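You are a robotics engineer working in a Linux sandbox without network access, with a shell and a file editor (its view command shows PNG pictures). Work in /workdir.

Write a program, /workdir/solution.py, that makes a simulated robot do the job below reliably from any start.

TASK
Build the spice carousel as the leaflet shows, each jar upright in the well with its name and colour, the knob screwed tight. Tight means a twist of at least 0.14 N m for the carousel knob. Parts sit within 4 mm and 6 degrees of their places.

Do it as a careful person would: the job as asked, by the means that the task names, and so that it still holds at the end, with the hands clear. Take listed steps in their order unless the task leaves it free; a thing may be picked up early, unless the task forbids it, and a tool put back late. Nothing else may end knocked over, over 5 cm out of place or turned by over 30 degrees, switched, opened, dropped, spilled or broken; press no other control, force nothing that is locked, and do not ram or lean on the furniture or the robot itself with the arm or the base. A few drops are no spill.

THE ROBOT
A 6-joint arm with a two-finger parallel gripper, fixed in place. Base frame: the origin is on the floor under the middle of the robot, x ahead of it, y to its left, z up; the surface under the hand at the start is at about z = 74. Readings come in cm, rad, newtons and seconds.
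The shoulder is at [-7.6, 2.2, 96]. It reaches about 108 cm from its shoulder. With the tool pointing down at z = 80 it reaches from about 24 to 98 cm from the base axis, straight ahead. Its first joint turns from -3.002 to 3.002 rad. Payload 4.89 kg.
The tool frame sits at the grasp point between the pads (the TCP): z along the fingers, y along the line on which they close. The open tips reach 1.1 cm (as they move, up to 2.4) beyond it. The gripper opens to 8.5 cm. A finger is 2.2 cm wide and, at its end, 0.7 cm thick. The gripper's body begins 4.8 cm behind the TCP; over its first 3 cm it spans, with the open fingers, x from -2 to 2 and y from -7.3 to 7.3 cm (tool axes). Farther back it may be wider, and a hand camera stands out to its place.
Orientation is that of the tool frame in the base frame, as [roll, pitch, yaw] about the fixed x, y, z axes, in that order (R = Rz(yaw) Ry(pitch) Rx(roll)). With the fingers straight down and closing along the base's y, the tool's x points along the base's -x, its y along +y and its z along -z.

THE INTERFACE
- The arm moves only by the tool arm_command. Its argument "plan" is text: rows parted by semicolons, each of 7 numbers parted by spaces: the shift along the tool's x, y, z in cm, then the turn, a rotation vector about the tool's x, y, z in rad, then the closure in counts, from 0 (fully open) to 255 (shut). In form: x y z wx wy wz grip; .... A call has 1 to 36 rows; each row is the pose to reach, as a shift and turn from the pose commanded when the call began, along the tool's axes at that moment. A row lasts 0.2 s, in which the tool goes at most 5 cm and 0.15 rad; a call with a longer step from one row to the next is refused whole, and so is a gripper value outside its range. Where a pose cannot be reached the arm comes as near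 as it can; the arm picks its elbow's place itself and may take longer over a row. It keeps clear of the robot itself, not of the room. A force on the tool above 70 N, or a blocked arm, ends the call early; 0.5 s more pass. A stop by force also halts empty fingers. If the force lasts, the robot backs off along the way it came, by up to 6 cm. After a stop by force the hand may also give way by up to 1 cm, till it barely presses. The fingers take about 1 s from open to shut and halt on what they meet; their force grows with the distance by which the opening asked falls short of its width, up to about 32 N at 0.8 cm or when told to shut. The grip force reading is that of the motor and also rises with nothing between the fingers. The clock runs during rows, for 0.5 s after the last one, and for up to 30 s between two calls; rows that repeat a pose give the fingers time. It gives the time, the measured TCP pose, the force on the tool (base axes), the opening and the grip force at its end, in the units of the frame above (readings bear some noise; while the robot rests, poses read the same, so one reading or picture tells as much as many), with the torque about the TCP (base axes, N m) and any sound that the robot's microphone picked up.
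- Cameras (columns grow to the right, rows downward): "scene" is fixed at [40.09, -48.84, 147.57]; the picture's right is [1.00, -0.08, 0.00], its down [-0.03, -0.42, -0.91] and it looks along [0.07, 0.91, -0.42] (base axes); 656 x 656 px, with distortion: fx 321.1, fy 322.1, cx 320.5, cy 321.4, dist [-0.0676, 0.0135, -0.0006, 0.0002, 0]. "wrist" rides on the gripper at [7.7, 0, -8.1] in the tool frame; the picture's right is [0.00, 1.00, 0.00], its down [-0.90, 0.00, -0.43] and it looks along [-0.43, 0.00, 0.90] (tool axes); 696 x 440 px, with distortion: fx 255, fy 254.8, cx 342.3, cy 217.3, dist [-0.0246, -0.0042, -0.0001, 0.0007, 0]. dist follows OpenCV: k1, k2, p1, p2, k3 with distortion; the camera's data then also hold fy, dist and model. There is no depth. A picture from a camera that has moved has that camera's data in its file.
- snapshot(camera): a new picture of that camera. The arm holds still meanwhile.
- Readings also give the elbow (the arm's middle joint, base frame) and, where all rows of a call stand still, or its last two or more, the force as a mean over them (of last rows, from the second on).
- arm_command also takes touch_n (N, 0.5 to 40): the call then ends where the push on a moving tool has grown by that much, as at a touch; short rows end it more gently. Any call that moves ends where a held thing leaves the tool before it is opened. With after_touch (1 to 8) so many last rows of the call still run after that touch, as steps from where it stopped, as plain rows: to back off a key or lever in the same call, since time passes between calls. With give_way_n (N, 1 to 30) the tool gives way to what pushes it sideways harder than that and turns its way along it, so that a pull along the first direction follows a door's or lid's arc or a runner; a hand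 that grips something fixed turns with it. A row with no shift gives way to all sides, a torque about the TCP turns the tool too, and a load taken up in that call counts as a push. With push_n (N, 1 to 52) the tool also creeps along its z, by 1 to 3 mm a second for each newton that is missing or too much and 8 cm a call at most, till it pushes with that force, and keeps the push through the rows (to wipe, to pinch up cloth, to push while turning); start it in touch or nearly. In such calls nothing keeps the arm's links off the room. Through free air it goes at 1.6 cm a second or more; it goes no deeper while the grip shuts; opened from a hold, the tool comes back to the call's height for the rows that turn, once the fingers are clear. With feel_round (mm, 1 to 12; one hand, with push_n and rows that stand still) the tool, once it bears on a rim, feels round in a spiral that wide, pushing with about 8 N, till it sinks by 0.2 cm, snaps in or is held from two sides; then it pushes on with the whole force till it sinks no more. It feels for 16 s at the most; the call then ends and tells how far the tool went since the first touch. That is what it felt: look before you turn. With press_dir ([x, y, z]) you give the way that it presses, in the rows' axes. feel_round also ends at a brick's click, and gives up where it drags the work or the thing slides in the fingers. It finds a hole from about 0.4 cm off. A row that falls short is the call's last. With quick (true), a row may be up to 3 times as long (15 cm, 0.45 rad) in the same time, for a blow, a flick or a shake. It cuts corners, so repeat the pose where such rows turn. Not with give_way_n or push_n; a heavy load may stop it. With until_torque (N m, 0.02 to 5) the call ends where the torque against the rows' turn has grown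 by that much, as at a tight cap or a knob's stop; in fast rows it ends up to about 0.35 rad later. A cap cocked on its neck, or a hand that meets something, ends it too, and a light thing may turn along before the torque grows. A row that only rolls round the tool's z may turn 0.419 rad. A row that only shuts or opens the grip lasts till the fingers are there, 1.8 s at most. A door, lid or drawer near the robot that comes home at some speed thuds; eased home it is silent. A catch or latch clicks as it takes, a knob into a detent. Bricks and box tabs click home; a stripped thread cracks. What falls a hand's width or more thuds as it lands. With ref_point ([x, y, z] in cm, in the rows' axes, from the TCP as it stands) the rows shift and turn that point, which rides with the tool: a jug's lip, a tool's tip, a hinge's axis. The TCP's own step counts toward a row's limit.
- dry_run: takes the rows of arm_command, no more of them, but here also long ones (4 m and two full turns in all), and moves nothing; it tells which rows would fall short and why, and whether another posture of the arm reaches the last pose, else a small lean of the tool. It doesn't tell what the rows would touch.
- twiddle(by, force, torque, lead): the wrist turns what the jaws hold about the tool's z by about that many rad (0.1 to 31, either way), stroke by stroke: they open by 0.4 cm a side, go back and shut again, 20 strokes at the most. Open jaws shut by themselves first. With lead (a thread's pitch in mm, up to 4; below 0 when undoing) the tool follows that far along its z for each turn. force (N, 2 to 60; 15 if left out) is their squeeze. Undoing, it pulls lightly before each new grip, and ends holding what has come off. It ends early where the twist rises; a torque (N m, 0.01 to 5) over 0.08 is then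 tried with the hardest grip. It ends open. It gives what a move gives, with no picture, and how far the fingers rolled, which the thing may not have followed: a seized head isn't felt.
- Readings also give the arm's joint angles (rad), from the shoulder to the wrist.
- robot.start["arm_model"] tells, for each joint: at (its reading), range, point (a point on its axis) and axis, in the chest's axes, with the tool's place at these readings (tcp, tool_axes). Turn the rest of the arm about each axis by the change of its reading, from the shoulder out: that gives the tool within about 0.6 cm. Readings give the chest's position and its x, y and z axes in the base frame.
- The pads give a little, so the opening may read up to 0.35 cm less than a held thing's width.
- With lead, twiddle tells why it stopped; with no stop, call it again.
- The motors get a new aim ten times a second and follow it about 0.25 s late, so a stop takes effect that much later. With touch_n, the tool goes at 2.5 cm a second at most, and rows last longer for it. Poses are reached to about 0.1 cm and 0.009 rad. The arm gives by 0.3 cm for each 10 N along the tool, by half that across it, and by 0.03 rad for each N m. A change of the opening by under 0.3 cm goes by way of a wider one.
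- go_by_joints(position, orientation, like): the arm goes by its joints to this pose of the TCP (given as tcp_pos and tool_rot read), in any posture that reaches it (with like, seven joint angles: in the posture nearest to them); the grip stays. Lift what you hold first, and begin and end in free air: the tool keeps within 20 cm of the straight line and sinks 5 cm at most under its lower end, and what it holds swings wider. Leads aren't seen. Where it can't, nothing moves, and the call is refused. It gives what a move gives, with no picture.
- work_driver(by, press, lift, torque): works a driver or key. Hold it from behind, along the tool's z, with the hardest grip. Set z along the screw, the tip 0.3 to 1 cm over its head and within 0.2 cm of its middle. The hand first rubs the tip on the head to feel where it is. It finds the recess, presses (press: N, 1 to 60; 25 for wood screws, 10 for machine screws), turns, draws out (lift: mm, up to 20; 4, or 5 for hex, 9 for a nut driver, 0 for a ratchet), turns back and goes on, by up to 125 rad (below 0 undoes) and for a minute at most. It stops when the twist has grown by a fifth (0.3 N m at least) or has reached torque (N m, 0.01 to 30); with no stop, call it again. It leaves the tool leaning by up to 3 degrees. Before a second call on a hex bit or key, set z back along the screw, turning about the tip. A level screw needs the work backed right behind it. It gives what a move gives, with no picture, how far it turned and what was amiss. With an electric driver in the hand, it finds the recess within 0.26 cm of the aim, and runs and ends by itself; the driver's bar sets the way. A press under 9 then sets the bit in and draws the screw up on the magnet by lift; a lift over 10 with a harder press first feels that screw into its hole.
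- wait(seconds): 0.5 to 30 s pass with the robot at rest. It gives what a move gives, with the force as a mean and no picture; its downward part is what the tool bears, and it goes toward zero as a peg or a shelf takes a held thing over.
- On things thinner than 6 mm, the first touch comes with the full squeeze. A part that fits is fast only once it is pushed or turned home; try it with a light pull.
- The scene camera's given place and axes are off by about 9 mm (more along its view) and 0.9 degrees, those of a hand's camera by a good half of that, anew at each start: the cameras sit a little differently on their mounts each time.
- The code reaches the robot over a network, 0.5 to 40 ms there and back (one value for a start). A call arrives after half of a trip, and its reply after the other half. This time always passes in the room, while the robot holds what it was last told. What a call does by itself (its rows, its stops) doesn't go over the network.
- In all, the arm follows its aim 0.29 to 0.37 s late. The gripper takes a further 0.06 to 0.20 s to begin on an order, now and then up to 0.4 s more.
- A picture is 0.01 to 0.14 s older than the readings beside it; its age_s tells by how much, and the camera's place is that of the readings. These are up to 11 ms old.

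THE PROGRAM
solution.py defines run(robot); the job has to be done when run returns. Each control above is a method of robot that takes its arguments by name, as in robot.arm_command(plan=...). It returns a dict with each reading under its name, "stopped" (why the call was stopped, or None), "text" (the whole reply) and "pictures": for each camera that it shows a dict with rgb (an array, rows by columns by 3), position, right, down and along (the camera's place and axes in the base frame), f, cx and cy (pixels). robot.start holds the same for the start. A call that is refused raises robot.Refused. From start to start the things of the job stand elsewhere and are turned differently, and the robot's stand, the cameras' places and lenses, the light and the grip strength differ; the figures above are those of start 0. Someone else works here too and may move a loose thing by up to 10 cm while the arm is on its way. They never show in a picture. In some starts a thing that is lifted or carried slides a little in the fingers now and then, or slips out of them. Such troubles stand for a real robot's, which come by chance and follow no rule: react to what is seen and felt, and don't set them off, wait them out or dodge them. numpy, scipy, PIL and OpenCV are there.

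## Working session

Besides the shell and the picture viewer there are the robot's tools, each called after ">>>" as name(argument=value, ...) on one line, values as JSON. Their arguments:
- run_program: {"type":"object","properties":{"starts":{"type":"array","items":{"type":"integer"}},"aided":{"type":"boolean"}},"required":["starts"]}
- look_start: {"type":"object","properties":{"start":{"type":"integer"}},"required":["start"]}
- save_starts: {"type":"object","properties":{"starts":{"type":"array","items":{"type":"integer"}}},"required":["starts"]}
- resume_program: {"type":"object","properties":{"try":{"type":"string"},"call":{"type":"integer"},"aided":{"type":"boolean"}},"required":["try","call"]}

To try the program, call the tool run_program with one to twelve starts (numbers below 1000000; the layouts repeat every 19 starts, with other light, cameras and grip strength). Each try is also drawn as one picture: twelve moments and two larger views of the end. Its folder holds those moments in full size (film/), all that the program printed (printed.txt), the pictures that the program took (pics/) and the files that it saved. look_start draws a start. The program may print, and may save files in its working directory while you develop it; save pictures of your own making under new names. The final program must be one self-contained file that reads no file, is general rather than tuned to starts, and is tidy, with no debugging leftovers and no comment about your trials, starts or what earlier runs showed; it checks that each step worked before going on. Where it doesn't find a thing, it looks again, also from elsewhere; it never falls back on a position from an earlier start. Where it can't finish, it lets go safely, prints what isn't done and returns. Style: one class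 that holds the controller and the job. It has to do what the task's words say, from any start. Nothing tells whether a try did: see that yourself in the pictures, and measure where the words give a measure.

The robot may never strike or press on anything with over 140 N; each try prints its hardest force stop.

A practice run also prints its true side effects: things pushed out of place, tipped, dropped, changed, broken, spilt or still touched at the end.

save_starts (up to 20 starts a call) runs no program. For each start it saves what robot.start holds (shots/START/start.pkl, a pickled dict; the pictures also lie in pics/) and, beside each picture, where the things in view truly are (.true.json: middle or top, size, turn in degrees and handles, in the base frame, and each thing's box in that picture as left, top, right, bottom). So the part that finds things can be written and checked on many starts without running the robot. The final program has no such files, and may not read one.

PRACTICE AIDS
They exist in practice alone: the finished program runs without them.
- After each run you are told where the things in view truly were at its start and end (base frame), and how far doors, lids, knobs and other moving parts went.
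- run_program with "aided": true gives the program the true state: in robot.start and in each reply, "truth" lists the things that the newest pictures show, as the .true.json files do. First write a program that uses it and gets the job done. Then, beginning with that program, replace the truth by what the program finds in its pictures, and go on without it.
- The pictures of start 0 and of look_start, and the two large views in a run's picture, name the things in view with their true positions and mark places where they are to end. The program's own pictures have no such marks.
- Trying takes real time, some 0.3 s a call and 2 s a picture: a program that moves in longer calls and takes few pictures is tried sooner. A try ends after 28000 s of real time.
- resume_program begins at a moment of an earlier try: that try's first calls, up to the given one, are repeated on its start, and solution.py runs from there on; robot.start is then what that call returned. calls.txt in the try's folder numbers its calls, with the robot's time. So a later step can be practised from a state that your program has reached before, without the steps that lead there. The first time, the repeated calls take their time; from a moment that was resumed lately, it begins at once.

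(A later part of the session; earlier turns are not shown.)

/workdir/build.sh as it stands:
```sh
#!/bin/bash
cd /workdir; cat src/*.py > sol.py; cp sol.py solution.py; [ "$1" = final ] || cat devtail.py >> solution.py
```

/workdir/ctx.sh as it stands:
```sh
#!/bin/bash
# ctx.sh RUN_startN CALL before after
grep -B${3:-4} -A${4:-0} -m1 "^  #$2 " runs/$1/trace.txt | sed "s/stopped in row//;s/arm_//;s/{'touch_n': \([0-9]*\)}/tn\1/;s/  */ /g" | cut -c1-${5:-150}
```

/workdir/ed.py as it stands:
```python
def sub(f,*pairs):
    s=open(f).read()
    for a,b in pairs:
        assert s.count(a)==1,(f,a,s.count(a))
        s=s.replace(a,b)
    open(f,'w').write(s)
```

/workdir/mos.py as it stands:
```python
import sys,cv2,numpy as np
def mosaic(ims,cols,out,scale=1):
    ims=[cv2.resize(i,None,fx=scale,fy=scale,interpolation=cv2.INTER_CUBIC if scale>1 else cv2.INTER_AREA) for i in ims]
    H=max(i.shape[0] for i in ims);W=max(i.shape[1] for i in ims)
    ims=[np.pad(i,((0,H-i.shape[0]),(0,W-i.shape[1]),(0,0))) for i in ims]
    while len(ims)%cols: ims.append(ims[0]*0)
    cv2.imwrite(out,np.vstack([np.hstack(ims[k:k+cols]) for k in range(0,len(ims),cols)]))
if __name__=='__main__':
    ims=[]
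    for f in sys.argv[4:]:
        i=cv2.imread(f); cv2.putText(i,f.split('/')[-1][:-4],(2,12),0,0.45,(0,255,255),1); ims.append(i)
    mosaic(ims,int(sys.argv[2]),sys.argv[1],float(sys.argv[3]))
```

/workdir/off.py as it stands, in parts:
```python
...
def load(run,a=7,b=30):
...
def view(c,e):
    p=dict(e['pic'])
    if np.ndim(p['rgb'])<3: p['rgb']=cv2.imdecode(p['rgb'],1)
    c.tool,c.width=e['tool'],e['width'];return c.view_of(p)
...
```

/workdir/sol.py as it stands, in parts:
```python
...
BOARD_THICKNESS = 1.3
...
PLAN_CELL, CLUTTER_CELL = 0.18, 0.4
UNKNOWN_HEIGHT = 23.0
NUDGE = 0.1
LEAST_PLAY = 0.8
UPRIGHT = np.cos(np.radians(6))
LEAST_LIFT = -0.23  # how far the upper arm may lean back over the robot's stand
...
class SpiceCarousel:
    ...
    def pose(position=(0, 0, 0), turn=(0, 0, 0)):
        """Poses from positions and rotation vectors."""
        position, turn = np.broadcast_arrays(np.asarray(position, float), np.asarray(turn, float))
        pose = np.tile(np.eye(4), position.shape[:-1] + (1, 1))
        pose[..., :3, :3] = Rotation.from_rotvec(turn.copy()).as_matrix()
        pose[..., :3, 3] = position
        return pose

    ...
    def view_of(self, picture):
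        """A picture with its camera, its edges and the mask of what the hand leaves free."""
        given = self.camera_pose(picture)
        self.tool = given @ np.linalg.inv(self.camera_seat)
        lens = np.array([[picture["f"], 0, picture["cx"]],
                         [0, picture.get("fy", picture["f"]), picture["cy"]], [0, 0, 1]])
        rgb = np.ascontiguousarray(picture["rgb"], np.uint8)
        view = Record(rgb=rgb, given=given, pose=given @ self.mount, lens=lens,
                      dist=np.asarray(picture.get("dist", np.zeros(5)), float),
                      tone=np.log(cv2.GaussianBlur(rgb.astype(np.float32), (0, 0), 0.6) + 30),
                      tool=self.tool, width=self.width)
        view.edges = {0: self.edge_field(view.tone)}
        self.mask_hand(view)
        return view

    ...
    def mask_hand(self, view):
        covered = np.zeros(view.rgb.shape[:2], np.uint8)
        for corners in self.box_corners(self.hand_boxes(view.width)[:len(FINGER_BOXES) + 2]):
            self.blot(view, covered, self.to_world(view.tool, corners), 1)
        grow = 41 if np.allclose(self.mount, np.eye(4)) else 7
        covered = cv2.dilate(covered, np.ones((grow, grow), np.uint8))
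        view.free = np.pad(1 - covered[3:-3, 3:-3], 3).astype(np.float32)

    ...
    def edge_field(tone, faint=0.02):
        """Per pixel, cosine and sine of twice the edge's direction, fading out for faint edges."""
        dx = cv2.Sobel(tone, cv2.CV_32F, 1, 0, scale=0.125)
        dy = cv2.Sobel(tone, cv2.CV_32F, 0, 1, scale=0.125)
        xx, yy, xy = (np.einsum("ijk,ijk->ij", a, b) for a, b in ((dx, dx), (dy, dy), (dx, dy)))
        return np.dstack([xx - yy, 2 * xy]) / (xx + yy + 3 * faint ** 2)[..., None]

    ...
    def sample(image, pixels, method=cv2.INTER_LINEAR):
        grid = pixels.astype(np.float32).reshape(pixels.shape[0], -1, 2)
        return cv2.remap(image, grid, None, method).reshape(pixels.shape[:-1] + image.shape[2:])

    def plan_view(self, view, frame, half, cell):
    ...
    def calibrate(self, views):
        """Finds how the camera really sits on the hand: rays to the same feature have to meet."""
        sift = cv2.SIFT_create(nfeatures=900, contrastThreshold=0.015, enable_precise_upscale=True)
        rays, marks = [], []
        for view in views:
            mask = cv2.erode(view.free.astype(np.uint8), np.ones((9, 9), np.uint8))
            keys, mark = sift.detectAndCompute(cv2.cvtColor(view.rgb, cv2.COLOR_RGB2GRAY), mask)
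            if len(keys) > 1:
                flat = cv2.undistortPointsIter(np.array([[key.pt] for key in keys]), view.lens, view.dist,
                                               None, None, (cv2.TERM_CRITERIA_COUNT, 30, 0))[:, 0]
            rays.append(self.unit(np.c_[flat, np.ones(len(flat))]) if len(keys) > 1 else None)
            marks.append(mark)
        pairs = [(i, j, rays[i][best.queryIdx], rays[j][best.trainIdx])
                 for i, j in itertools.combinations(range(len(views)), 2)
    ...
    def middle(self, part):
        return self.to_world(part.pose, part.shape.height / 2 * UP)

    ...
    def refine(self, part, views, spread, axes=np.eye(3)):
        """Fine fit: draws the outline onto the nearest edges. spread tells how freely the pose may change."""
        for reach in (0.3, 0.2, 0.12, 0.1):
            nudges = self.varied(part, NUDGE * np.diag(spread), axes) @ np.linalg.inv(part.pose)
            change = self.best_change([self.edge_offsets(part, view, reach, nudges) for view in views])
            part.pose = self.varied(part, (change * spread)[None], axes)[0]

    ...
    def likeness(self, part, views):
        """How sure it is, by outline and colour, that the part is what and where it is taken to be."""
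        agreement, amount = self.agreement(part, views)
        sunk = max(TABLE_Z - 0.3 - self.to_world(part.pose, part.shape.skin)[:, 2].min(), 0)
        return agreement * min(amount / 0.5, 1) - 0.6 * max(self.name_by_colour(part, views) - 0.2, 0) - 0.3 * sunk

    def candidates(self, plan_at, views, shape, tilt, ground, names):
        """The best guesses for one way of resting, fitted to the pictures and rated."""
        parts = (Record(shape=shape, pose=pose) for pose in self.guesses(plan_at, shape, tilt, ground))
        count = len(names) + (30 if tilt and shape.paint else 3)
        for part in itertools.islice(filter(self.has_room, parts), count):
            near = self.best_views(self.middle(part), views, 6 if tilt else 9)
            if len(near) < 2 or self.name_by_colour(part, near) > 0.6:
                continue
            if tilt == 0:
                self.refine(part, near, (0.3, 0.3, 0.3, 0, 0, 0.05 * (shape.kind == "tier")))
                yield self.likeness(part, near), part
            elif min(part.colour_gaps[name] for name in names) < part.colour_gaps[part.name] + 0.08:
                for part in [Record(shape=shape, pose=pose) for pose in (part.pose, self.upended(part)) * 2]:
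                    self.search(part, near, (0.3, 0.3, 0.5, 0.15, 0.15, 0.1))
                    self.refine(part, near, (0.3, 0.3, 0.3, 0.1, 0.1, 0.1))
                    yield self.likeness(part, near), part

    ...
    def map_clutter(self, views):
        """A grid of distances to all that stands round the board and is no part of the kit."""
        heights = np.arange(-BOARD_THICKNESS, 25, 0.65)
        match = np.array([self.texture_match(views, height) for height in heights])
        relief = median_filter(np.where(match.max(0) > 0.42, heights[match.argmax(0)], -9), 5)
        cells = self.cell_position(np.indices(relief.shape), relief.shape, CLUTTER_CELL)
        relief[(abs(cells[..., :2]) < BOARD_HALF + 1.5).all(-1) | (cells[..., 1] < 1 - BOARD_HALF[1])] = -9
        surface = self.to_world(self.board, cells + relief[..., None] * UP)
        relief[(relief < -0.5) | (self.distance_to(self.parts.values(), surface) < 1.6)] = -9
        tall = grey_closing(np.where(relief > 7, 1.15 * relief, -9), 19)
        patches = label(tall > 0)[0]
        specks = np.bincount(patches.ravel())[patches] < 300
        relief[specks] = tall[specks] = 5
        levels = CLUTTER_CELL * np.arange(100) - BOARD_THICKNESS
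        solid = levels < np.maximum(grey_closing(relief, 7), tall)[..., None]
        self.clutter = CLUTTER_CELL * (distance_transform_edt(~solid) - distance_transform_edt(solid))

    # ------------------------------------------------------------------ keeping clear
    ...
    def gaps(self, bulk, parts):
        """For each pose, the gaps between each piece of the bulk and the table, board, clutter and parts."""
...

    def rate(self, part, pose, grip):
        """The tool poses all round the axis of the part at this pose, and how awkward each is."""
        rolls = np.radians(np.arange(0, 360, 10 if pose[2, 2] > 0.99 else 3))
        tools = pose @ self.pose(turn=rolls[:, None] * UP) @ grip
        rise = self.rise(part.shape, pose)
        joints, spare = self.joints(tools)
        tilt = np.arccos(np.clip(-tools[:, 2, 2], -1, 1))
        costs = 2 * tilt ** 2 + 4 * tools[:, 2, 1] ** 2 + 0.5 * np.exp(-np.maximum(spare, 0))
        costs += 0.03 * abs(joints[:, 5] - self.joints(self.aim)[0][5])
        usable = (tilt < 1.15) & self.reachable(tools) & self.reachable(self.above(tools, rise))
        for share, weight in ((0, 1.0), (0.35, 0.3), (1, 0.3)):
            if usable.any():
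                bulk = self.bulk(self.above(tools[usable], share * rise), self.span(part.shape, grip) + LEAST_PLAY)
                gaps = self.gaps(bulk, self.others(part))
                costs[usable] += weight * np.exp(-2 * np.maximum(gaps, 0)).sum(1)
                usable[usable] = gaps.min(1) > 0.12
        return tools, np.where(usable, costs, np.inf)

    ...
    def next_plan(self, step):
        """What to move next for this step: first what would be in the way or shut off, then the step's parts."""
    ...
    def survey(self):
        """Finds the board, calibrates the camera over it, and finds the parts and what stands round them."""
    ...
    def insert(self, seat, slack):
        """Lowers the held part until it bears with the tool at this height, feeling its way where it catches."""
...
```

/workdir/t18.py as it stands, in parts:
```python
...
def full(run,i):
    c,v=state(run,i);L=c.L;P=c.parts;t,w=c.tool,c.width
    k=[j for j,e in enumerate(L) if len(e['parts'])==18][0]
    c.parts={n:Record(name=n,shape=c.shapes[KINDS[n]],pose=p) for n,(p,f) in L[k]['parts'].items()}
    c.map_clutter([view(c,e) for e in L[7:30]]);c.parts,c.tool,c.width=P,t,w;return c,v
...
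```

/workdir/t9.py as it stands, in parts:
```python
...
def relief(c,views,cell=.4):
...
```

```bash
cd /workdir && cat src/40_match.py; cat off.py; cat t24.py
```

```text
    # ------------------------------------------------------------------ matching outlines

    def make_shape(self, kind):
        """Adds to a part's measures the sample points of its outline and of its surface."""
        shape = Record(kind=kind, **vars(SHAPES[kind]))
        shape.height = shape.solids[-1][2]
        shape.radius = max(solid[0] for solid in shape.solids)
        shape.size = np.hypot(shape.radius, shape.height / 2)
        circles = [(r, h * UP, face, True) for r, h, face in shape.rims]
        circles += [(r, h * UP, face, False) for r, h, face in shape.holes]
        if kind == "tier":
            circles += [(WELL_RADIUS, self.well_place(k, TIER_THICKNESS), 1, False) for k in range(6)]
        rows = [(centre + r * out, out, face, flank) for r, centre, face, flank in circles
                for out in self.heading(np.linspace(0, 2 * np.pi, int(22 * r ** 0.6), endpoint=False))]
        shape.points, shape.outward, shape.face, shape.flank = map(np.array, zip(*rows))
        rounded = shape.face == 2
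        shape.outward[rounded], shape.face[rounded] = self.unit(0.4 * UP - shape.outward[rounded]), 0
        shape.flanks = np.array([(r, h, sign) for r, low, high in shape.sides for sign in (-1, 1)
                                 for h in np.linspace(low, high, int((high - low) / 0.6) + 2)])
        skin = []
        for r, low, high in shape.solids:
            loops = [(r, h) for h in np.linspace(low, high, int((high - low) / 0.6) + 2)]
            loops += [(inner, h) for inner in np.arange(r - 0.8, 0, -0.8) for h in (low, high)]
            skin += [a * self.heading(np.arange(0, 2 * np.pi, (0.4 if a == r else 0.9) / a)) + h * UP for a, h in loops]
        shape.skin = np.vstack(skin)
        return shape

    def well_place(self, index, height=WELL_FLOOR):
        return WELL_CIRCLE * self.heading((index - 1.5) * np.pi / 3) + height * UP

    def middle(self, part):
        return self.to_world(part.pose, part.shape.height / 2 * UP)

    def outline(self, shape, poses, view):
        """For each pose, the outline's points, their pixels, their normals there, and which are in sight."""
        eye = np.einsum("nij,ni->nj", poses[:, :3, :3], view.pose[:3, 3] - poses[:, :3, 3])
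        ray = self.unit(eye[:, None] - shape.points)
        seen = (ray[..., 2] * shape.face > 0.15) | (shape.flank & (np.sum(ray * shape.outward, -1) > 0.05))
        radius, height, sign = shape.flanks.T
        away = np.hypot(eye[:, :1], eye[:, 1:2])
        outward = self.heading(np.arctan2(eye[:, 1:2], eye[:, :1]) + sign * np.arccos(radius / np.maximum(away, radius)))
        spread = (len(poses),) + shape.points.shape
        points = np.hstack([np.broadcast_to(shape.points, spread), radius[:, None] * outward + height[:, None] * UP])
        tangents = np.vstack([np.cross(UP, shape.outward), np.tile(UP, (len(radius), 1))])
        broadside = np.maximum(away - radius, 0) / np.hypot(away, eye[:, 2:] - height)
        ahead = self.project(view, self.to_world(poses, points + 0.05 * tangents))
        points = self.to_world(poses, points)
        pixels = self.project(view, points)
        normals = self.unit(ahead - pixels)[..., ::-1] * np.float32((1, -1))
        return points, pixels, normals, np.hstack([seen, broadside]) * self.sample(view.free, pixels)

    def hidden(self, points, view, parts):
        """Which of the points lie behind one of the parts."""
        blocked = np.zeros(len(points), bool)
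        for part in parts:
            eye = self.to_local(part.pose, view.pose[:3, 3])
            start = self.to_local(part.pose, points)
            ray = eye - start + 1e-9
            for radius, low, high in part.shape.solids:
                ends = (np.array([[low + 0.12], [high - 0.25]]) - start[:, 2]) / ray[:, 2]
                first, last = np.maximum(ends.min(0), 0), np.minimum(ends.max(0), 1)
                nearest = np.clip(-np.sum(start[:, :2] * ray[:, :2], 1) / np.sum(ray[:, :2] ** 2, 1), first, last)
                distance = np.linalg.norm(start[:, :2] + nearest[:, None] * ray[:, :2], axis=1)
                blocked |= (first < last) & (distance < radius - 0.12)
        return blocked

    def in_front_of(self, part, view):
        """The part itself and the others that may hide some of it."""
        eye = view.pose[:3, 3]
        sight = self.unit(self.middle(part) - eye)
        return [part] + [other for other in self.others(part) if
                         np.linalg.norm(np.cross(self.middle(other) - eye, sight)) < part.shape.size + other.shape.size]

    def visible_outline(self, part, view):
        points, pixels, normals, weight = (a[0] for a in self.outline(part.shape, part.pose[None], view))
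        if part is self.held and part.shape.kind == "jar":  # the well's edge would show through the glass
            weight = weight * (self.to_local(part.pose, points)[:, 2] > 1)
        if weight.any():
            weight = weight * ~self.hidden(points, view, self.in_front_of(part, view))
        return points, pixels, normals, weight

    def edge_response(self, view, pixels, normals, blur=0):
        """About 1 where an edge runs along the outline, 0 where none does, -1 where one crosses it."""
        if blur not in view.edges:
            view.edges[blur] = cv2.GaussianBlur(view.edges[0], (0, 0), blur)
        field = self.sample(view.edges[blur], pixels)
        x, y = normals[..., 0], normals[..., 1]
        return field[..., 0] * (x * x - y * y) + field[..., 1] * 2 * x * y

    def pixels_per_cm(self, view, point):
        return view.lens[0, 0] / max(self.to_local(view.pose, point)[2], 5.0)

    def agreement(self, part, views):
        """How well the part's outline lies on edges (0 to 1), and how much of it is in sight, in outlines."""
        total, amount = 0.0, 0.0
        for view in views:
            _, pixels, normals, weight = self.visible_outline(part, view)
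            slack = 0.06 * self.pixels_per_cm(view, self.middle(part)) * np.array([-1, 0, 1])[:, None, None]
            total += np.mean(weight * self.edge_response(view, pixels + slack * normals, normals).max(0))
            amount += weight.mean()
        return total / (amount + 0.01), amount

    def varied(self, part, changes, axes):
        """The part's pose after shifts and turns about its middle, given along these axes."""
        pivot = self.middle(part)
        return self.pose(pivot + changes[:, :3] @ axes.T, changes[:, 3:] @ axes.T) @ self.shifted(part.pose, -pivot)

    def search(self, part, views, spread, axes=np.eye(3), tries=160):
        """Coarse fit: tries poses at random, ever closer round the best ones."""
        mean, spread = np.zeros(6), np.array(spread, float)
        for _ in range(5):
            changes = mean + spread * self.random.standard_normal((tries, 6)) * (np.arange(tries) > 0)[:, None]
            poses = self.varied(part, changes, axes)
            total, amount = 0.0, 10.0
            for view in views:
                blur = 0.3 * spread[:3].max() * self.pixels_per_cm(view, self.middle(part))
                _, pixels, normals, weight = self.outline(part.shape, poses, view)
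                response = self.edge_response(view, pixels, normals, 1.5 if blur > 1 else 0)
                total, amount = total + np.sum(weight * response, 1), amount + weight.sum(1)
            best = changes[np.argsort(-total / amount)[:8]]
            mean, spread = best[0], 0.3 * spread + 0.35 * best.std(0)
        part.pose = self.varied(part, mean[None], axes)[0]

    def refine(self, part, views, spread, axes=np.eye(3)):
        """Fine fit: draws the outline onto the nearest edges. spread tells how freely the pose may change."""
        for reach in (0.3, 0.2, 0.12, 0.1):
            nudges = self.varied(part, NUDGE * np.diag(spread), axes) @ np.linalg.inv(part.pose)
            change = self.best_change([self.edge_offsets(part, view, reach, nudges) for view in views])
            part.pose = self.varied(part, (change * spread)[None], axes)[0]

    def refine_mount(self, views):
        """Fits the camera's seat on the hand together with the places of all parts."""
        parts = list(self.parts.values())
        spread, mount_spread = np.array([0.3, 0.3, 0.3, 0, 0, 0.01]), np.array([0.3, 0.3, 0.3, 0.01, 0.01, 0.01])
        camera_nudges = self.pose(*np.hsplit(-NUDGE * np.diag(mount_spread), 2))
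        for reach in (0.3, 0.2, 0.12, 0.1):
            terms = []
            for (index, part), view in itertools.product(enumerate(parts), views):
                nudges = np.vstack([self.varied(part, NUDGE * np.diag(spread), np.eye(3)) @ np.linalg.inv(part.pose),
                                    view.pose @ camera_nudges @ np.linalg.inv(view.pose)])
                slopes, *rest = self.edge_offsets(part, view, reach, nudges)
                wide = np.zeros((len(slopes), len(parts) + 1, 6))
                wide[:, [index, -1]] = slopes.reshape(-1, 2, 6)
                terms.append((wide.reshape(-1, 6 * len(parts) + 6), *rest))
            *changes, mount_change = self.best_change(terms).reshape(-1, 6)
            for part, change in zip(parts, changes):
                part.pose = self.varied(part, (change * spread)[None], np.eye(3))[0]
            self.set_mount(self.mount @ self.pose(*np.hsplit(mount_change * mount_spread, 2)), views)

    def edge_offsets(self, part, view, reach, nudges):
        """For the outline's points in sight: how each nudge moves them, how far off the edge is, weight, scale."""
        points, pixels, normals, weight = self.visible_outline(part, view)
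        window = max(reach * self.pixels_per_cm(view, self.middle(part)), 1.3)
        offset, strength = self.nearest_edge(view, pixels, normals, window)
        slopes = np.sum((self.project(view, self.to_world(nudges, points)) - pixels) * normals, -1).T / NUDGE
        used = weight * strength > 0.01
        return slopes[used], offset[used], (weight * strength)[used], np.full(used.sum(), 0.4 * window)

    @staticmethod
    def best_change(terms):
        """Solves for the change that explains the offsets, heeding stray ones little."""
        slopes, offsets, weights, scales = map(np.concatenate, zip(*terms))
        change = np.zeros(slopes.shape[1])
        for ease in (3, 2, 1.5, 1, 1, 1):
            trust = weights / (1 + ((offsets - slopes @ change) / (ease * scales)) ** 2) ** 2 / scales ** 2
            change = np.linalg.solve(slopes.T * trust @ slopes + np.eye(len(change)), slopes.T * trust @ offsets)
        return change

    def nearest_edge(self, view, pixels, normals, window):
        """Along each normal, the offset in pixels of the most likely edge, and how far it is to be trusted."""
        steps = 0.5 * np.arange(-int(4 * window) - 2, int(4 * window) + 3)
        probes = pixels[:, None] + steps[:, None] * normals[:, None]
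        profile = self.sample(view.tone, probes, cv2.INTER_CUBIC)
        slope = np.linalg.norm(profile[:, 2:] - profile[:, :-2], axis=-1)
        left, centre, right = slope[:, :-2], slope[:, 1:-1], slope[:, 2:]
        steps, probes = steps[2:-2], probes[:, 2:-2]
        strength = np.maximum(self.edge_response(view, probes, normals[:, None]), 0) * self.sample(view.free, probes)
        strength *= (centre >= left) & (centre > right)
        best = np.arange(len(pixels)), np.argmax(strength * centre ** 0.5 * np.exp(-0.5 * (steps / window) ** 2), 1)
        fraction = (right - left)[best] / np.maximum((2 * centre - left - right)[best], 1e-6)
        return steps[best[1]] + 0.25 * np.clip(fraction, -1, 1), strength[best]

    def best_views(self, point, views, count=8):
        seeing = [view for view in views if self.sample(view.free, self.project(view, point[None]))[0] > 0.5]
        return sorted(seeing, key=lambda view: np.linalg.norm(view.pose[:3, 3] - point))[:count]
from sol import *
import sol,pickle,time,os,sys
from mos import mosaic
np.set_printoptions(precision=2,suppress=True,linewidth=170)
def load(run,a=7,b=30):
    L=pickle.load(open(f'runs/{run}/log.pkl','rb'))
    c=SpiceCarousel(Record(start=pickle.load(open('shots/1/start.pkl','rb'))))
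    f=f'runs/{run}/mount.npy'
    if os.path.exists(f): c.mount=np.load(f)
    if 'mount' in L[-1]: c.mount=L[-1]['mount']
    V=[view(c,e) for e in L[a:b]];T={}
    for e in L[max(a-7,0):b]:
        for t in e['truth'] or []: T[t['name']]=t
    c.board=L[-1]['board']
    if np.allclose(c.mount,np.eye(4)): c.calibrate(V);np.save(f,c.mount)
    c.L=L;c.measure_board(V)
    return c,V,T
def view(c,e):
    p=dict(e['pic'])
    if np.ndim(p['rgb'])<3: p['rgb']=cv2.imdecode(p['rgb'],1)
    c.tool,c.width=e['tool'],e['width'];return c.view_of(p)
def crop(c,v,p,half=9,cell=.06):
    px=c.plan_view(v,c.pose(p),(half,half),cell);return np.ascontiguousarray(c.sample(v.rgb,px,cv2.INTER_CUBIC)[::-1,:,::-1])
S=(1,2,4,5,6,7,10,11,12,13,16,17)
def world(s):
    c,V,T=load(f'008_start{s}')
    P,c.board=pickle.load(open(f'runs/008_start{s}/found.pkl','rb'))
    c.parts={n:Record(name=n,shape=c.shapes[KINDS[n]],pose=p) for n,p in P.items()}
    c.map_clutter(V);return c,V,T
from ov import *
import glob
for run in sum((sorted(glob.glob(f'runs/{a}')) for a in sys.argv[1:]),[]):
    run=run[5:];L=pickle.load(open(f'runs/{run}/log.pkl','rb'))
    k=[j for j,e in enumerate(L) if len(e['parts'])==18]
    if not k:continue
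    c,v=state(run,k[0],L);V=[view(c,e) for e in L[7:k[0]]];P=c.parts;c.parts={};t=time.time();c.find(V);o=[]
    for n,p in c.parts.items():
        d=np.linalg.norm(c.middle(p)-c.middle(P[n]));a=np.degrees(np.arccos(min(1,p.pose[:3,2]@P[n].pose[:3,2])))
        if d>.3 or a>6 or ('tier' in n and p.pose[:3,0]@P[n].pose[:3,0]<.99):o.append(f'{n} {d:.1f} {a:.0f}')
    print(run,round(time.time()-t),c.missing(),o)
```

```bash
cd /workdir && grep -v '^  #' runs/019_start47/trace.txt | cut -c1-220 | awk '/TAKE spacer/{f=1} /TAKE bamboo/{f=0} f' | head -60
```

```text
TAKE spacer cost 1.4 lean 8 tilt 8 goal [ 51.87 -36.33  82.69] [0. 0. 1.]  span 2.4
    follow True spacer a0.83 m0.56 at [ 54.53 -46.51  78.82] tilt 0.0 err [ 0.13 -0.01  0.02] T0
    follow True spacer a0.83 m0.56 at [ 54.53 -46.51  78.82] tilt 0.0 err [ 0.13 -0.01  0.02] T0
    follow True spacer a0.80 m0.59 at [ 54.53 -46.48  78.83] tilt 0.0 err [0.13 0.02 0.03] T0
    follow True spacer a0.83 m1.15 at [ 54.53 -46.5   78.84] tilt 0.0 err [ 0.13 -0.    0.04] T0
    gauge spacer a0.86 m0.44 at [ 54.58 -46.36  87.37] tilt 0.1 err [ 0.08 -0.16 -0.03] T0 d [0. 0. 0.] [-0. -0.  0.]
TROUBLE the spacer cannot be put down as it sits in the hand
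FIND [] missing []
    gauge spacer a0.84 m0.44 at [ 65.5  -42.84  96.8 ] tilt 32.1 err [ 0.   -0.04  0.1 ] T32 d [-0.  0. -0.] [-0. -0.  0.]
    gauge spacer a0.76 m0.44 at [ 54.79 -57.35  80.58] tilt 0.1 err [-0.01  0.05 -0.02] T0 d [-0.  0. -0.] [ 0. -0.  0.]
    follow True spacer a0.79 m0.59 at [ 54.83 -57.24  78.8 ] tilt 0.0 err [ 0.13 -0.04  0.  ] T0
TAKE spacer cost 1.3 lean 8 tilt 8 goal [ 51.87 -36.33  82.69] [0. 0. 1.]  span 2.4
    follow True spacer a0.80 m0.56 at [ 54.77 -57.24  78.81] tilt 0.0 err [ 0.07 -0.04  0.01] T0
    follow True spacer a0.80 m0.56 at [ 54.77 -57.24  78.81] tilt 0.0 err [ 0.07 -0.04  0.01] T0
    follow True spacer a0.79 m0.59 at [ 54.8  -57.23  78.81] tilt 0.0 err [ 0.1  -0.03  0.01] T0
    follow True spacer a0.80 m1.15 at [ 54.78 -57.23  78.82] tilt 0.0 err [ 0.08 -0.03  0.02] T0
    gauge spacer a0.83 m0.44 at [ 54.63 -57.26  87.44] tilt 0.1 err [0.03 0.04 0.04] T0 d [-0. -0.  0.] [0. 0. 0.]
TROUBLE the spacer cannot be put down as it sits in the hand
FIND [] missing []
    gauge spacer a0.92 m0.44 at [ 58.37 -46.6   97.37] tilt 32.2 err [ 0.07 -0.   -0.03] T32 d [ 0. -0.  0.] [0. 0. 0.]
    gauge spacer a0.91 m0.44 at [ 49.74 -56.23  80.4 ] tilt 0.1 err [ 0.04 -0.03  0.  ] T0 d [0. 0. 0.] [0. 0. 0.]
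    follow True spacer a0.86 m0.58 at [ 49.86 -56.3   78.8 ] tilt 0.0 err [ 0.06 -0.    0.  ] T0
TAKE spacer cost 1.3 lean 8 tilt 8 goal [ 51.87 -36.33  82.69] [0. 0. 1.]  span 2.4
    follow True spacer a0.90 m0.56 at [ 49.87 -56.32  78.81] tilt 0.0 err [ 0.07 -0.02  0.01] T0
    follow True spacer a0.90 m0.56 at [ 49.87 -56.32  78.81] tilt 0.0 err [ 0.07 -0.02  0.01] T0
    follow True spacer a0.85 m0.58 at [ 49.89 -56.3   78.81] tilt 0.0 err [ 0.09 -0.    0.01] T0
    follow True spacer a0.88 m1.15 at [ 49.88 -56.32  78.82] tilt 0.0 err [ 0.08 -0.02  0.02] T0
    gauge spacer a0.89 m0.45 at [ 49.69 -56.48  87.22] tilt 0.1 err [-0.01  0.02  0.02] T0 d [-0. -0. -0.] [-0.  0.  0.]
TROUBLE the spacer cannot be put down as it sits in the hand
FIND [] missing []
    gauge spacer a0.83 m0.45 at [ 60.56 -54.23  97.12] tilt 31.7 err [ 0.06 -0.03  0.02] T32 d [-0.  0.  0.] [ 0. -0.  0.]
    gauge spacer a0.80 m0.45 at [ 55.83 -59.47  80.54] tilt 0.2 err [0.03 0.03 0.04] T0 d [ 0. -0.  0.] [0. 0. 0.]
    follow True spacer a0.80 m0.58 at [ 55.79 -59.27  78.8 ] tilt 0.0 err [-0.01  0.03  0.  ] T0
TAKE spacer cost 1.3 lean 8 tilt 8 goal [ 51.87 -36.33  82.69] [0. 0. 1.]  span 2.4
    follow True spacer a0.79 m0.57 at [ 55.84 -59.33  78.81] tilt 0.0 err [ 0.04 -0.03  0.01] T0
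    follow True spacer a0.79 m0.56 at [ 55.84 -59.33  78.81] tilt 0.0 err [ 0.04 -0.03  0.01] T0
    follow True spacer a0.79 m0.59 at [ 55.85 -59.29  78.82] tilt 0.0 err [0.05 0.01 0.02] T0
    follow True spacer a0.81 m1.15 at [ 55.82 -59.3   78.82] tilt 0.0 err [ 0.02 -0.    0.02] T0
    gauge spacer a0.79 m0.44 at [ 55.79 -59.19  87.19] tilt 0.0 err [ 0.09  0.01 -0.01] T1 d [ 0. -0. -0.] [ 0. -0.  0.]
    gauge spacer a0.77 m0.44 at [ 51.86 -36.46  99.43] tilt 0.3 err [0.06 0.04 0.03] T0 d [-0.  0. -0.] [ 0. -0.  0.]
    follow True walnut tier a0.76 m0.49 at [ 51.81 -36.29  80.65] tilt 0.1 yaw -89.7 err [0.01 0.01 0.05] T0
    follow True walnut tier a0.76 m0.39 at [ 51.82 -36.3   80.63] tilt 0.2 yaw -89.3 err [0.02 0.   0.03] T0
    follow True spacer a0.82 m0.52 at [ 51.87 -36.37  86.2 ] tilt 0.0 err [ 0.07  0.03 -0.  ] T0
```

```bash
cd /workdir && cat ov.py | head -30; cat > t25.py <<'E'
# replay the survey on logged pictures; prints peak memory after each stage
from off import *
import resource
run=sys.argv[1];L=pickle.load(open(f'runs/{run}/log.pkl','rb'))
for e in L: e['truth']=e['truth'] or []
T={t['name']:t for e in L[:35] for t in e['truth']}
L=L[:60]
def mem(s): print(s,resource.getrusage(0).ru_maxrss//1024,'MB',round(time.process_time()),'s')
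class C(SpiceCarousel):
    i=0
    def snap(s): s.i+=1;return view(s,L[s.i-1])
    def command(s,poses,**k): s.aim=poses[-1];s.reply={'stopped':None}
for n in 'find_board look_over_board calibrate measure_board find map_clutter refine_mount look_closer'.split():
    def w(n):
        def f(s,*a,**k):
            r=getattr(SpiceCarousel,n)(s,*a,**k)
            if len(sys.argv)>2: mem(n)
            return r
        setattr(C,n,f)
    w(n)
c=C(Record(start=pickle.load(open('shots/1/start.pkl','rb'))))
if len(sys.argv)>2: mem('init')
c.survey()
o=[]
for n,p in c.parts.items():
    t=[t for k,t in T.items() if n in k]
    if t:
        e=c.middle(p)-t[0]['centre'];tl=np.degrees(np.arccos(min(1,p.pose[2,2])))
        if np.linalg.norm(e)>.25 or abs(tl-t[0]['tilt'])>3 or tl>3: o.append(f"{n} {e} {tl:.0f}/{t[0]['tilt']}")
print(run,o);c.next_plan(['bearing']);mem('end')
E
python t25.py 019_start50 v
```

```text
# usage: ov.py run i j k ... : overlays the believed parts (state at the NEXT snap if i has suffix n) on snaps
from off import *
def state(run,i,L=None):
    L=L or pickle.load(open(f'runs/{run}/log.pkl','rb'))
    c=SpiceCarousel(Record(start=pickle.load(open('shots/1/start.pkl','rb'))))
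    e=L[i];c.mount,c.board,c.gain,c.grip=L[-1]['mount'],L[-1]['board'],L[-1]['gain'],e['grip'];c.L=L
    c.parts={n:Record(name=n,shape=c.shapes[KINDS[n]],pose=p) for n,(p,f) in e['parts'].items()};c.fitted=[n for n,(p,f) in e['parts'].items() if f]
    v=view(c,e);c.aim=c.tool;c.opening=c.width
    if e['held']: c.held=c.parts[e['held'].strip()];c.held.pose=c.tool@np.linalg.inv(c.grip)
    return c,v
def draw(c,v,parts=None):
    im=np.ascontiguousarray(v.rgb[...,::-1])
    for p in parts or c.parts.values():
        pt,px,n,w=(a[0] for a in c.outline(p.shape,p.pose[None],v));w=w*~c.hidden(pt,v,c.in_front_of(p,v))
        for q in px[w>.3]: cv2.circle(im,tuple((q*16).astype(int).tolist()),10,(0,255,0) if p is c.held else (255,0,255),-1,cv2.LINE_AA,4)
    return im
if __name__=='__main__':
    L=pickle.load(open(f'runs/{sys.argv[1]}/log.pkl','rb'))
    mosaic([cv2.putText(draw(*state(sys.argv[1],int(i),L)),i,(3,15),0,.5,(0,0,255),2) for i in sys.argv[2:]],2,'/tmp/m.png')
init 106 MB 1 s
find_board 188 MB 2 s
look_over_board 267 MB 2 s
calibrate 366 MB 6 s
measure_board 366 MB 6 s
find 468 MB 28 s
map_clutter 671 MB 32 s
refine_mount 671 MB 36 s
find 671 MB 37 s
look_closer 671 MB 37 s
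019_start50 ['bearing [ 0.02 -0.13 -0.08] 0/26']
end 671 MB 38 s
```

```bash
cd /workdir && cat > /tmp/e.py <<'E'
import sys;sys.path.insert(0,'/workdir')
from ed import sub
sub('src/00_head.py',("NUDGE = 0.1\n","NUDGE = 0.1\nFIXED_POINT = 4096  # pictures are kept as 16-bit integers, to save memory\n"))
sub('src/30_camera.py',
("""        view = Record(rgb=rgb, given=given, pose=given @ self.mount, lens=lens,
                      dist=np.asarray(picture.get("dist", np.zeros(5)), float),
                      tone=np.log(cv2.GaussianBlur(rgb.astype(np.float32), (0, 0), 0.6) + 30),
                      tool=self.tool, width=self.width)
        view.edges = {0: self.edge_field(view.tone)}
""","""        tone = np.log(cv2.GaussianBlur(rgb.astype(np.float32), (0, 0), 0.6) + 30)
        view = Record(rgb=rgb, given=given, pose=given @ self.mount, lens=lens,
                      dist=np.asarray(picture.get("dist", np.zeros(5)), float),
                      tone=(FIXED_POINT * tone).astype(np.int16),
                      edges={0: (FIXED_POINT * self.edge_field(tone)).astype(np.int16)},
                      tool=self.tool, width=self.width)
"""),
("np.pad(1 - covered[3:-3, 3:-3], 3).astype(np.float32)","np.pad(1 - covered[3:-3, 3:-3], 3)"),
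("""        return cv2.remap(image, grid, None, method).reshape(pixels.shape[:-1] + image.shape[2:])
""","""        values = cv2.remap(image, grid, None, method).reshape(pixels.shape[:-1] + image.shape[2:])
        return values.astype(np.float32) / (FIXED_POINT if image.dtype == np.int16 else 1)
"""),
("cv2.erode(view.free.astype(np.uint8), ","cv2.erode(view.free, "))
sub('src/50_board.py',
("""        levels = CLUTTER_CELL * np.arange(100) - BOARD_THICKNESS
        solid = levels < np.maximum(grey_closing(relief, 7), tall)[..., None]
        self.clutter = CLUTTER_CELL * (distance_transform_edt(~solid) - distance_transform_edt(solid))
""","""        self.clutter = self.distance_grid(np.maximum(grey_closing(relief, 7), tall))

    @staticmethod
    def distance_grid(relief):
        \"\"\"For each cell of a relief and each level over the table, the distance to it; below zero inside.\"\"\"
        levels = CLUTTER_CELL * np.arange(100, dtype=np.float32) - BOARD_THICKNESS
        grid = np.full(relief.shape + levels.shape, 99, np.float32)
        for k, level in enumerate(levels[levels < relief.max()]):
            solid = level < relief
            beside = CLUTTER_CELL * distance_transform_edt(~solid).astype(np.float32)
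            layers = grid[..., k:k + 30]
            np.minimum(layers, np.hypot(beside[..., None], levels[k:k + 30] - level), out=layers)
            grid[..., k] -= solid * np.minimum(CLUTTER_CELL * distance_transform_edt(solid), relief - level)
        return grid
"""))
sub('src/45_find.py',
("""                self.refine(part, near, (0.3, 0.3, 0.3, 0, 0, 0.05 * (shape.kind == "tier")))
                yield self.likeness(part, near), part
""","""                self.refine(part, near, (0.3, 0.3, 0.3, 0, 0, 0.05 * (shape.kind == "tier")))
                off_ground = abs(part.pose[2, 3] - self.board[2, 3] - ground)
                yield self.likeness(part, near) - 0.6 * max(off_ground - 0.3, 0), part
"""))
sub('src/60_plan.py',
("def rate(self, part, pose, grip):","def rate(self, part, pose, grip):"),
("""                usable[usable] = gaps.min(1) > 0.12
""","""                usable[usable] = gaps.min(1) > (-0.05 if part is self.held else 0.12)
"""))
E
python /tmp/e.py && ./build.sh && grep -n "\.free\|\.tone\|\.edges" sol.py | cut -c1-150 && python t25.py 019_start50 v
```

```text
316:        view.free = np.pad(1 - covered[3:-3, 3:-3], 3)
366:            mask = cv2.erode(view.free, np.ones((9, 9), np.uint8))
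452:        return points, pixels, normals, np.hstack([seen, broadside]) * self.sample(view.free, pixels)
486:        if blur not in view.edges:
487:            view.edges[blur] = cv2.GaussianBlur(view.edges[0], (0, 0), blur)
488:        field = self.sample(view.edges[blur], pixels)
575:        profile = self.sample(view.tone, probes, cv2.INTER_CUBIC)
579:        strength = np.maximum(self.edge_response(view, probes, normals[:, None]), 0) * self.sample(view.free, probes)
586:        seeing = [view for view in views if self.sample(view.free, self.project(view, point[None]))[0] > 0.5]
599:            seen = np.sum(self.unit(view.pose[:3, 3] - points) * normals, 1) * self.sample(view.free, pixels) > 0.3
637:            weight = (self.sample(view.free, pixels) * steepness ** 3)[..., None]
638:            total = total + weight * self.edge_field(self.sample(view.tone, pixels))
662:                    kernel = np.zeros_like(above.free)
755:            free = self.sample(view.free, pixels)
756:            total = total + free * self.sample(view.tone[..., 0] - view.tone[..., 2], pixels)
814:                    self.blot(views[-1], views[-1].free, self.to_world(self.held_pose(), self.held.shape.skin), 0)
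835:            samples.append(self.sample(view.rgb, pixels)[self.sample(view.free, pixels) > 0.9])
844:            weight = cv2.erode(self.sample(view.free, pixels), np.ones((3, 3)))
846:            detail = self.sample(view.tone, pixels)
1071:        for (cost, spot), yaw in itertools.product(self.free_spots(part)[:4], np.arange(0, 2 * np.pi, np.pi / 4)):
1078:        plan = self.plan(part, self.free_spots(part))
1081:        return min(plan, self.plan(part, self.free_beds(part)), key=lambda plan: plan.cost)
1456:            self.free_hand()
1461:        goals = self.free_spots(part) + [(1.5, self.taken_from)] + (self.free_beds(part) if part.shape.height > 5 else [])
1489:            self.free_hand()
init 106 MB 1 s
find_board 163 MB 1 s
look_over_board 211 MB 2 s
calibrate 286 MB 6 s
measure_board 286 MB 6 s
find 373 MB 27 s
map_clutter 373 MB 30 s
refine_mount 373 MB 34 s
find 438 MB 74 s
look_closer 438 MB 74 s
019_start50 ['bearing [ 0.01 -0.09 -0.02] 29/26']
end 438 MB 80 s
```

```bash
cd /workdir && cat t23.py; ls runs | tr '\n' ' '; df -h /workdir | tail -1; cat resume.sh
```

```text
from ov import *
import glob
J=sum(WELLS.values(),[])
for run in sum((sorted(glob.glob(f'runs/{a}*')) for a in sys.argv[1:]),[]):
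    run=run[5:];L=pickle.load(open(f'runs/{run}/log.pkl','rb'))
    k=[j for j,e in enumerate(L) if len(e['parts'])==18]
    if not k:continue
    c,v=state(run,k[0],L);V=[view(c,e) for e in L[7:k[0]]];R=[]
    for n in J:
        p=c.parts[n];near=c.best_views(c.middle(p),V,9)
        seen,am=map(np.array,zip(*(c.colour_on(p,near,r,h*UP,f) for r,h,f in p.shape.paint)))
        g={m:np.average(c.colour_gap(seen,COLOURS[m]),weights=am+1e-3) for m in J};own=g.pop(n);m=min(g,key=g.get);R.append((g[m]-own,f"{n} {own:.2f} {m} {g[m]:.2f}",c.likeness(p,near),n))
    R.sort();print(run,'|'.join(r[1] for r in R[:2]),'minlike %.2f %s'%min([r[2:] for r in R]+[(c.likeness(p,c.best_views(c.middle(p),V,9)),n) for n,p in c.parts.items() if n not in J]))
002_start1 003_start0 004_start1 006_start1 007_start11 007_start16 007_start4 007_start6 008_start1 008_start10 008_start11 008_start12 008_start13 008_start16 008_start17 008_start2 008_start4 008_start5 008_start6 008_start7 009_start0 010_start0 011_start0 012_start0 013_start0 014_start0 015_start0 016_start0 017_start1 017_start2 017_start4 017_start6 018_start1 018_start10 018_start11 018_start13 018_start16 018_start17 018_start5 018_start7 019_start38 019_start39 019_start41 019_start43 019_start46 019_start47 019_start50 019_start52 019_start53 019_start56 /dev/vda        252G  3.9G   78G   5% /
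#!/bin/bash
cd /workdir; ./build.sh; cat $3 >> solution.py; cat >> solution.py <<F

def _go(self):
    L=[e for e in _pk.load(open('/workdir/runs/$1/log.pkl','rb'))]
    e=([e for e in L if e['call']>$2] or L[-1:])[0]
    self.mount,self.board,self.gain=e['mount'],e['board'],e['gain']
    mk=lambda e:{n:Record(name=n,shape=self.shapes[KINDS[n]],pose=p,likeness=1) for n,(p,f) in e['parts'].items()}
    t,w=self.tool,self.width;self.width=8.5
    self.parts=mk(L[31]);self.map_clutter([self.view_of(dict(x['pic'],rgb=cv2.imdecode(x['pic']['rgb'],1))) for x in L[7:30]])
    self.tool,self.width=t,w;self.parts=mk(e);self.fitted=[n for n,(p,f) in e['parts'].items() if f]
    go(self)
_Dev.run=_go
_i=_Rob.__init__
def _i2(s,r):
    _i(s,r);w=r.wait(seconds=.5);s.start={**_pk.load(open('/workdir/shots/0/start.pkl','rb')),**r.start,**w,'pictures':r.snapshot(camera='wrist')['pictures']}
_Rob.__init__=_i2
F
```

```bash
cd /workdir && python t23.py 019_start38 019_start4 019_start5 018 017 2>&1 | tail -24
```

```text
019_start38 sumac 0.13 sage 0.30|cumin 0.18 turmeric 0.36 minlike 0.73 pepper
019_start41 turmeric 0.17 cumin 0.30|sage 0.10 sumac 0.33 minlike 0.71 pepper
019_start43 sage 0.15 garlic 0.27|turmeric 0.15 cumin 0.36 minlike 0.68 garlic
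019_start46 cumin 0.21 turmeric 0.31|sage 0.18 sumac 0.33 minlike 0.60 sage
019_start47 garlic 0.12 sumac 0.29|sumac 0.15 sage 0.35 minlike 0.72 pepper
019_start50 garlic 0.11 sumac 0.27|sumac 0.11 sage 0.31 minlike 0.72 pepper
019_start52 garlic 0.11 sumac 0.26|sumac 0.09 sage 0.30 minlike 0.76 pepper
019_start53 garlic 0.18 sage 0.26|turmeric 0.14 cumin 0.30 minlike 0.72 pepper
019_start56 thyme 0.26 sage 0.43|turmeric 0.15 cumin 0.32 minlike 0.72 pepper
018_start1 sumac 0.17 sage 0.33|sage 0.12 sumac 0.32 minlike 0.69 garlic
018_start10 garlic 0.12 sage 0.29|mint 0.17 juniper 0.39 minlike 0.76 cloves
018_start11 sage 0.14 garlic 0.28|cumin 0.22 turmeric 0.39 minlike 0.41 thyme
018_start13 cumin 0.20 turmeric 0.32|turmeric 0.09 cumin 0.30 minlike 0.65 cumin
018_start16 cumin 0.18 cloves 0.39|turmeric 0.15 cumin 0.37 minlike 0.71 cumin
018_start17 garlic 0.11 sumac 0.30|sage 0.09 sumac 0.31 minlike 0.69 mint
018_start5 garlic 0.11 sage 0.24|cumin 0.19 turmeric 0.33 minlike 0.66 garlic
018_start7 sumac 0.26 garlic 0.28|sage 0.17 garlic 0.30 minlike 0.66 bearing
017_start2 garlic 0.10 sumac 0.31|paprika 0.16 cloves 0.36 minlike 0.67 bearing
017_start4 sage 0.11 garlic 0.23|cloves 0.20 pepper 0.37 minlike 0.59 cloves
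017_start6 garlic 0.10 sumac 0.29|sage 0.13 sumac 0.34 minlike 0.54 pepper
```

```bash
cd /workdir && cat > /tmp/mv.py <<'E'
import pickle,glob,numpy as np
for r in sorted(glob.glob('runs/01[789]_*/log.pkl')):
    L=pickle.load(open(r,'rb'));last={};held=set()
    for i,e in enumerate(L):
        if e['held']: held.add(e['held'].strip())
        for t in e['truth'] or []:
            n=t['name'];c=np.array(t['centre'])
            if n in last and np.linalg.norm(c-last[n][0])>1 and not any(h in n for h in held):
                print(r[5:-8],n,'calls',last[n][1],e['call'],last[n][0],c,t['tilt'],'tool',e['tool'][:3,3].round())
            last[n]=(c,e['call'])
E
python /tmp/mv.py
```

```text
018_start11 sage jar calls 111 115 [ 55.5 -28.9  78.9] [ 59.  -25.2  78.9] 0 tool [ 56. -24. 104.]
018_start7 mint jar calls 207 209 [54.2 60.2 78.9] [54.1 53.1 78.9] 0 tool [54. 60. 86.]
019_start47 mint jar calls 165 167 [ 65.8 -66.6  78.9] [ 61.1 -62.   78.9] 0 tool [ 66. -67.  84.]
```

```bash
cd /workdir && for f in runs/01[789]_*/trace.txt; do awk -v f=$f '/^TAKE/{p=$0} /^  #/{l=$0} /^TROUBLE.*(left the tool|not in the hand)/{print substr(f,6,12),substr(p,1,50); print "   ",substr(l,1,110); w=1} /^FIND/{if(w){print "   ",substr($0,1,160)};w=0}' $f; done; ./ctx.sh 019_start56 371 7 1 | cut -c1-200
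```

```text
017_start4/t TAKE spacer cost 1.3 lean 8 tilt 8 goal [80.99 37.
      #274 arm_ 4  t 478.9 [63.42, 10.8, 92.05] F [0.7, -0.6, 1.1] w 0.15 stopped in row 4: the held thing left th
    FIND [('spacer', 0.86, [63.5, 11.1, 78.7], 1.0)] missing []
017_start4/t TAKE cloves cost 3.2 lean 48 tilt 42 goal [57.8  1
      #428 snap 135
    FIND [('cloves', 0.7, [74.3, 7.5, 77.1], 0.01)] missing []
018_start5/t TAKE bearing cost 1.4 lean 0 tilt 0 goal [35.4  63
      #101 snap 43
    FIND [('bearing', 0.88, [35.5, 64.0, 75.9], 1.0)] missing []
019_start56/ TAKE walnut tier cost 2.3 lean 40 tilt 40 goal [50
      #101 arm_ 16  t 169.5 [30.22, 42.29, 99.06] F [-1.7, -1.4, -0.4] w 0.1 stopped in row 9: the held thing left
    FIND [('walnut tier', 0.92, [27.2, 40.6, 77.3], 1.0)] missing []
019_start56/ TAKE rosemary cost 1.3 lean 8 tilt 8 goal [46.   4
      #235 arm_ 4  t 411.1 [63.67, 48.26, 85.75] F [0.5, 0.1, -0.4] w 0.1 stopped in row 1: the held thing left th
    FIND [('rosemary', 0.84, [63.5, 48.4, 78.9], 1.0)] missing []
019_start56/ TAKE turmeric cost 1.6 lean 32 tilt 32 goal [45.99
      #371 snap 117
    FIND [('turmeric', 0.76, [83.7, 57.5, 77.3], 0.01)] missing []
 #366 snap 116
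 follow True turmeric a0.84 m0.55 at [85.73 65.09 78.83] tilt 0.0 err [ 0.03 0.09 -0.07] T2
 follow True turmeric a0.86 m1.08 at [85.69 65.02 78.85] tilt 0.0 err [-0.01 0.02 -0.05] T2
 #367 8 tn4 t 650.4 [85.57, 64.86, 81.18] F [0.3, 0.0, 0.2] w 5.17 off [ 0. -0.01 0.03] 0.2
 #368 4 t 652.5 [85.56, 64.86, 81.15] F [0.0, 0.3, 1.0] w 3.99 off [-0.01 -0.01 -0.01] 0.4
 #369 6 tn12 t 654.4 [85.46, 64.91, 84.15] F [-0.6, 0.3, 0.6] w 3.99 off [-0.11 0.04 -0. ] 0.3
 #370 4 t 656.0 [85.52, 64.91, 89.74] F [-0.3, -0.6, -0.4] w 2.45 off [-0.05 0.04 0.07] 0.3
 #371 snap 117
TROUBLE the turmeric is not in the hand
```

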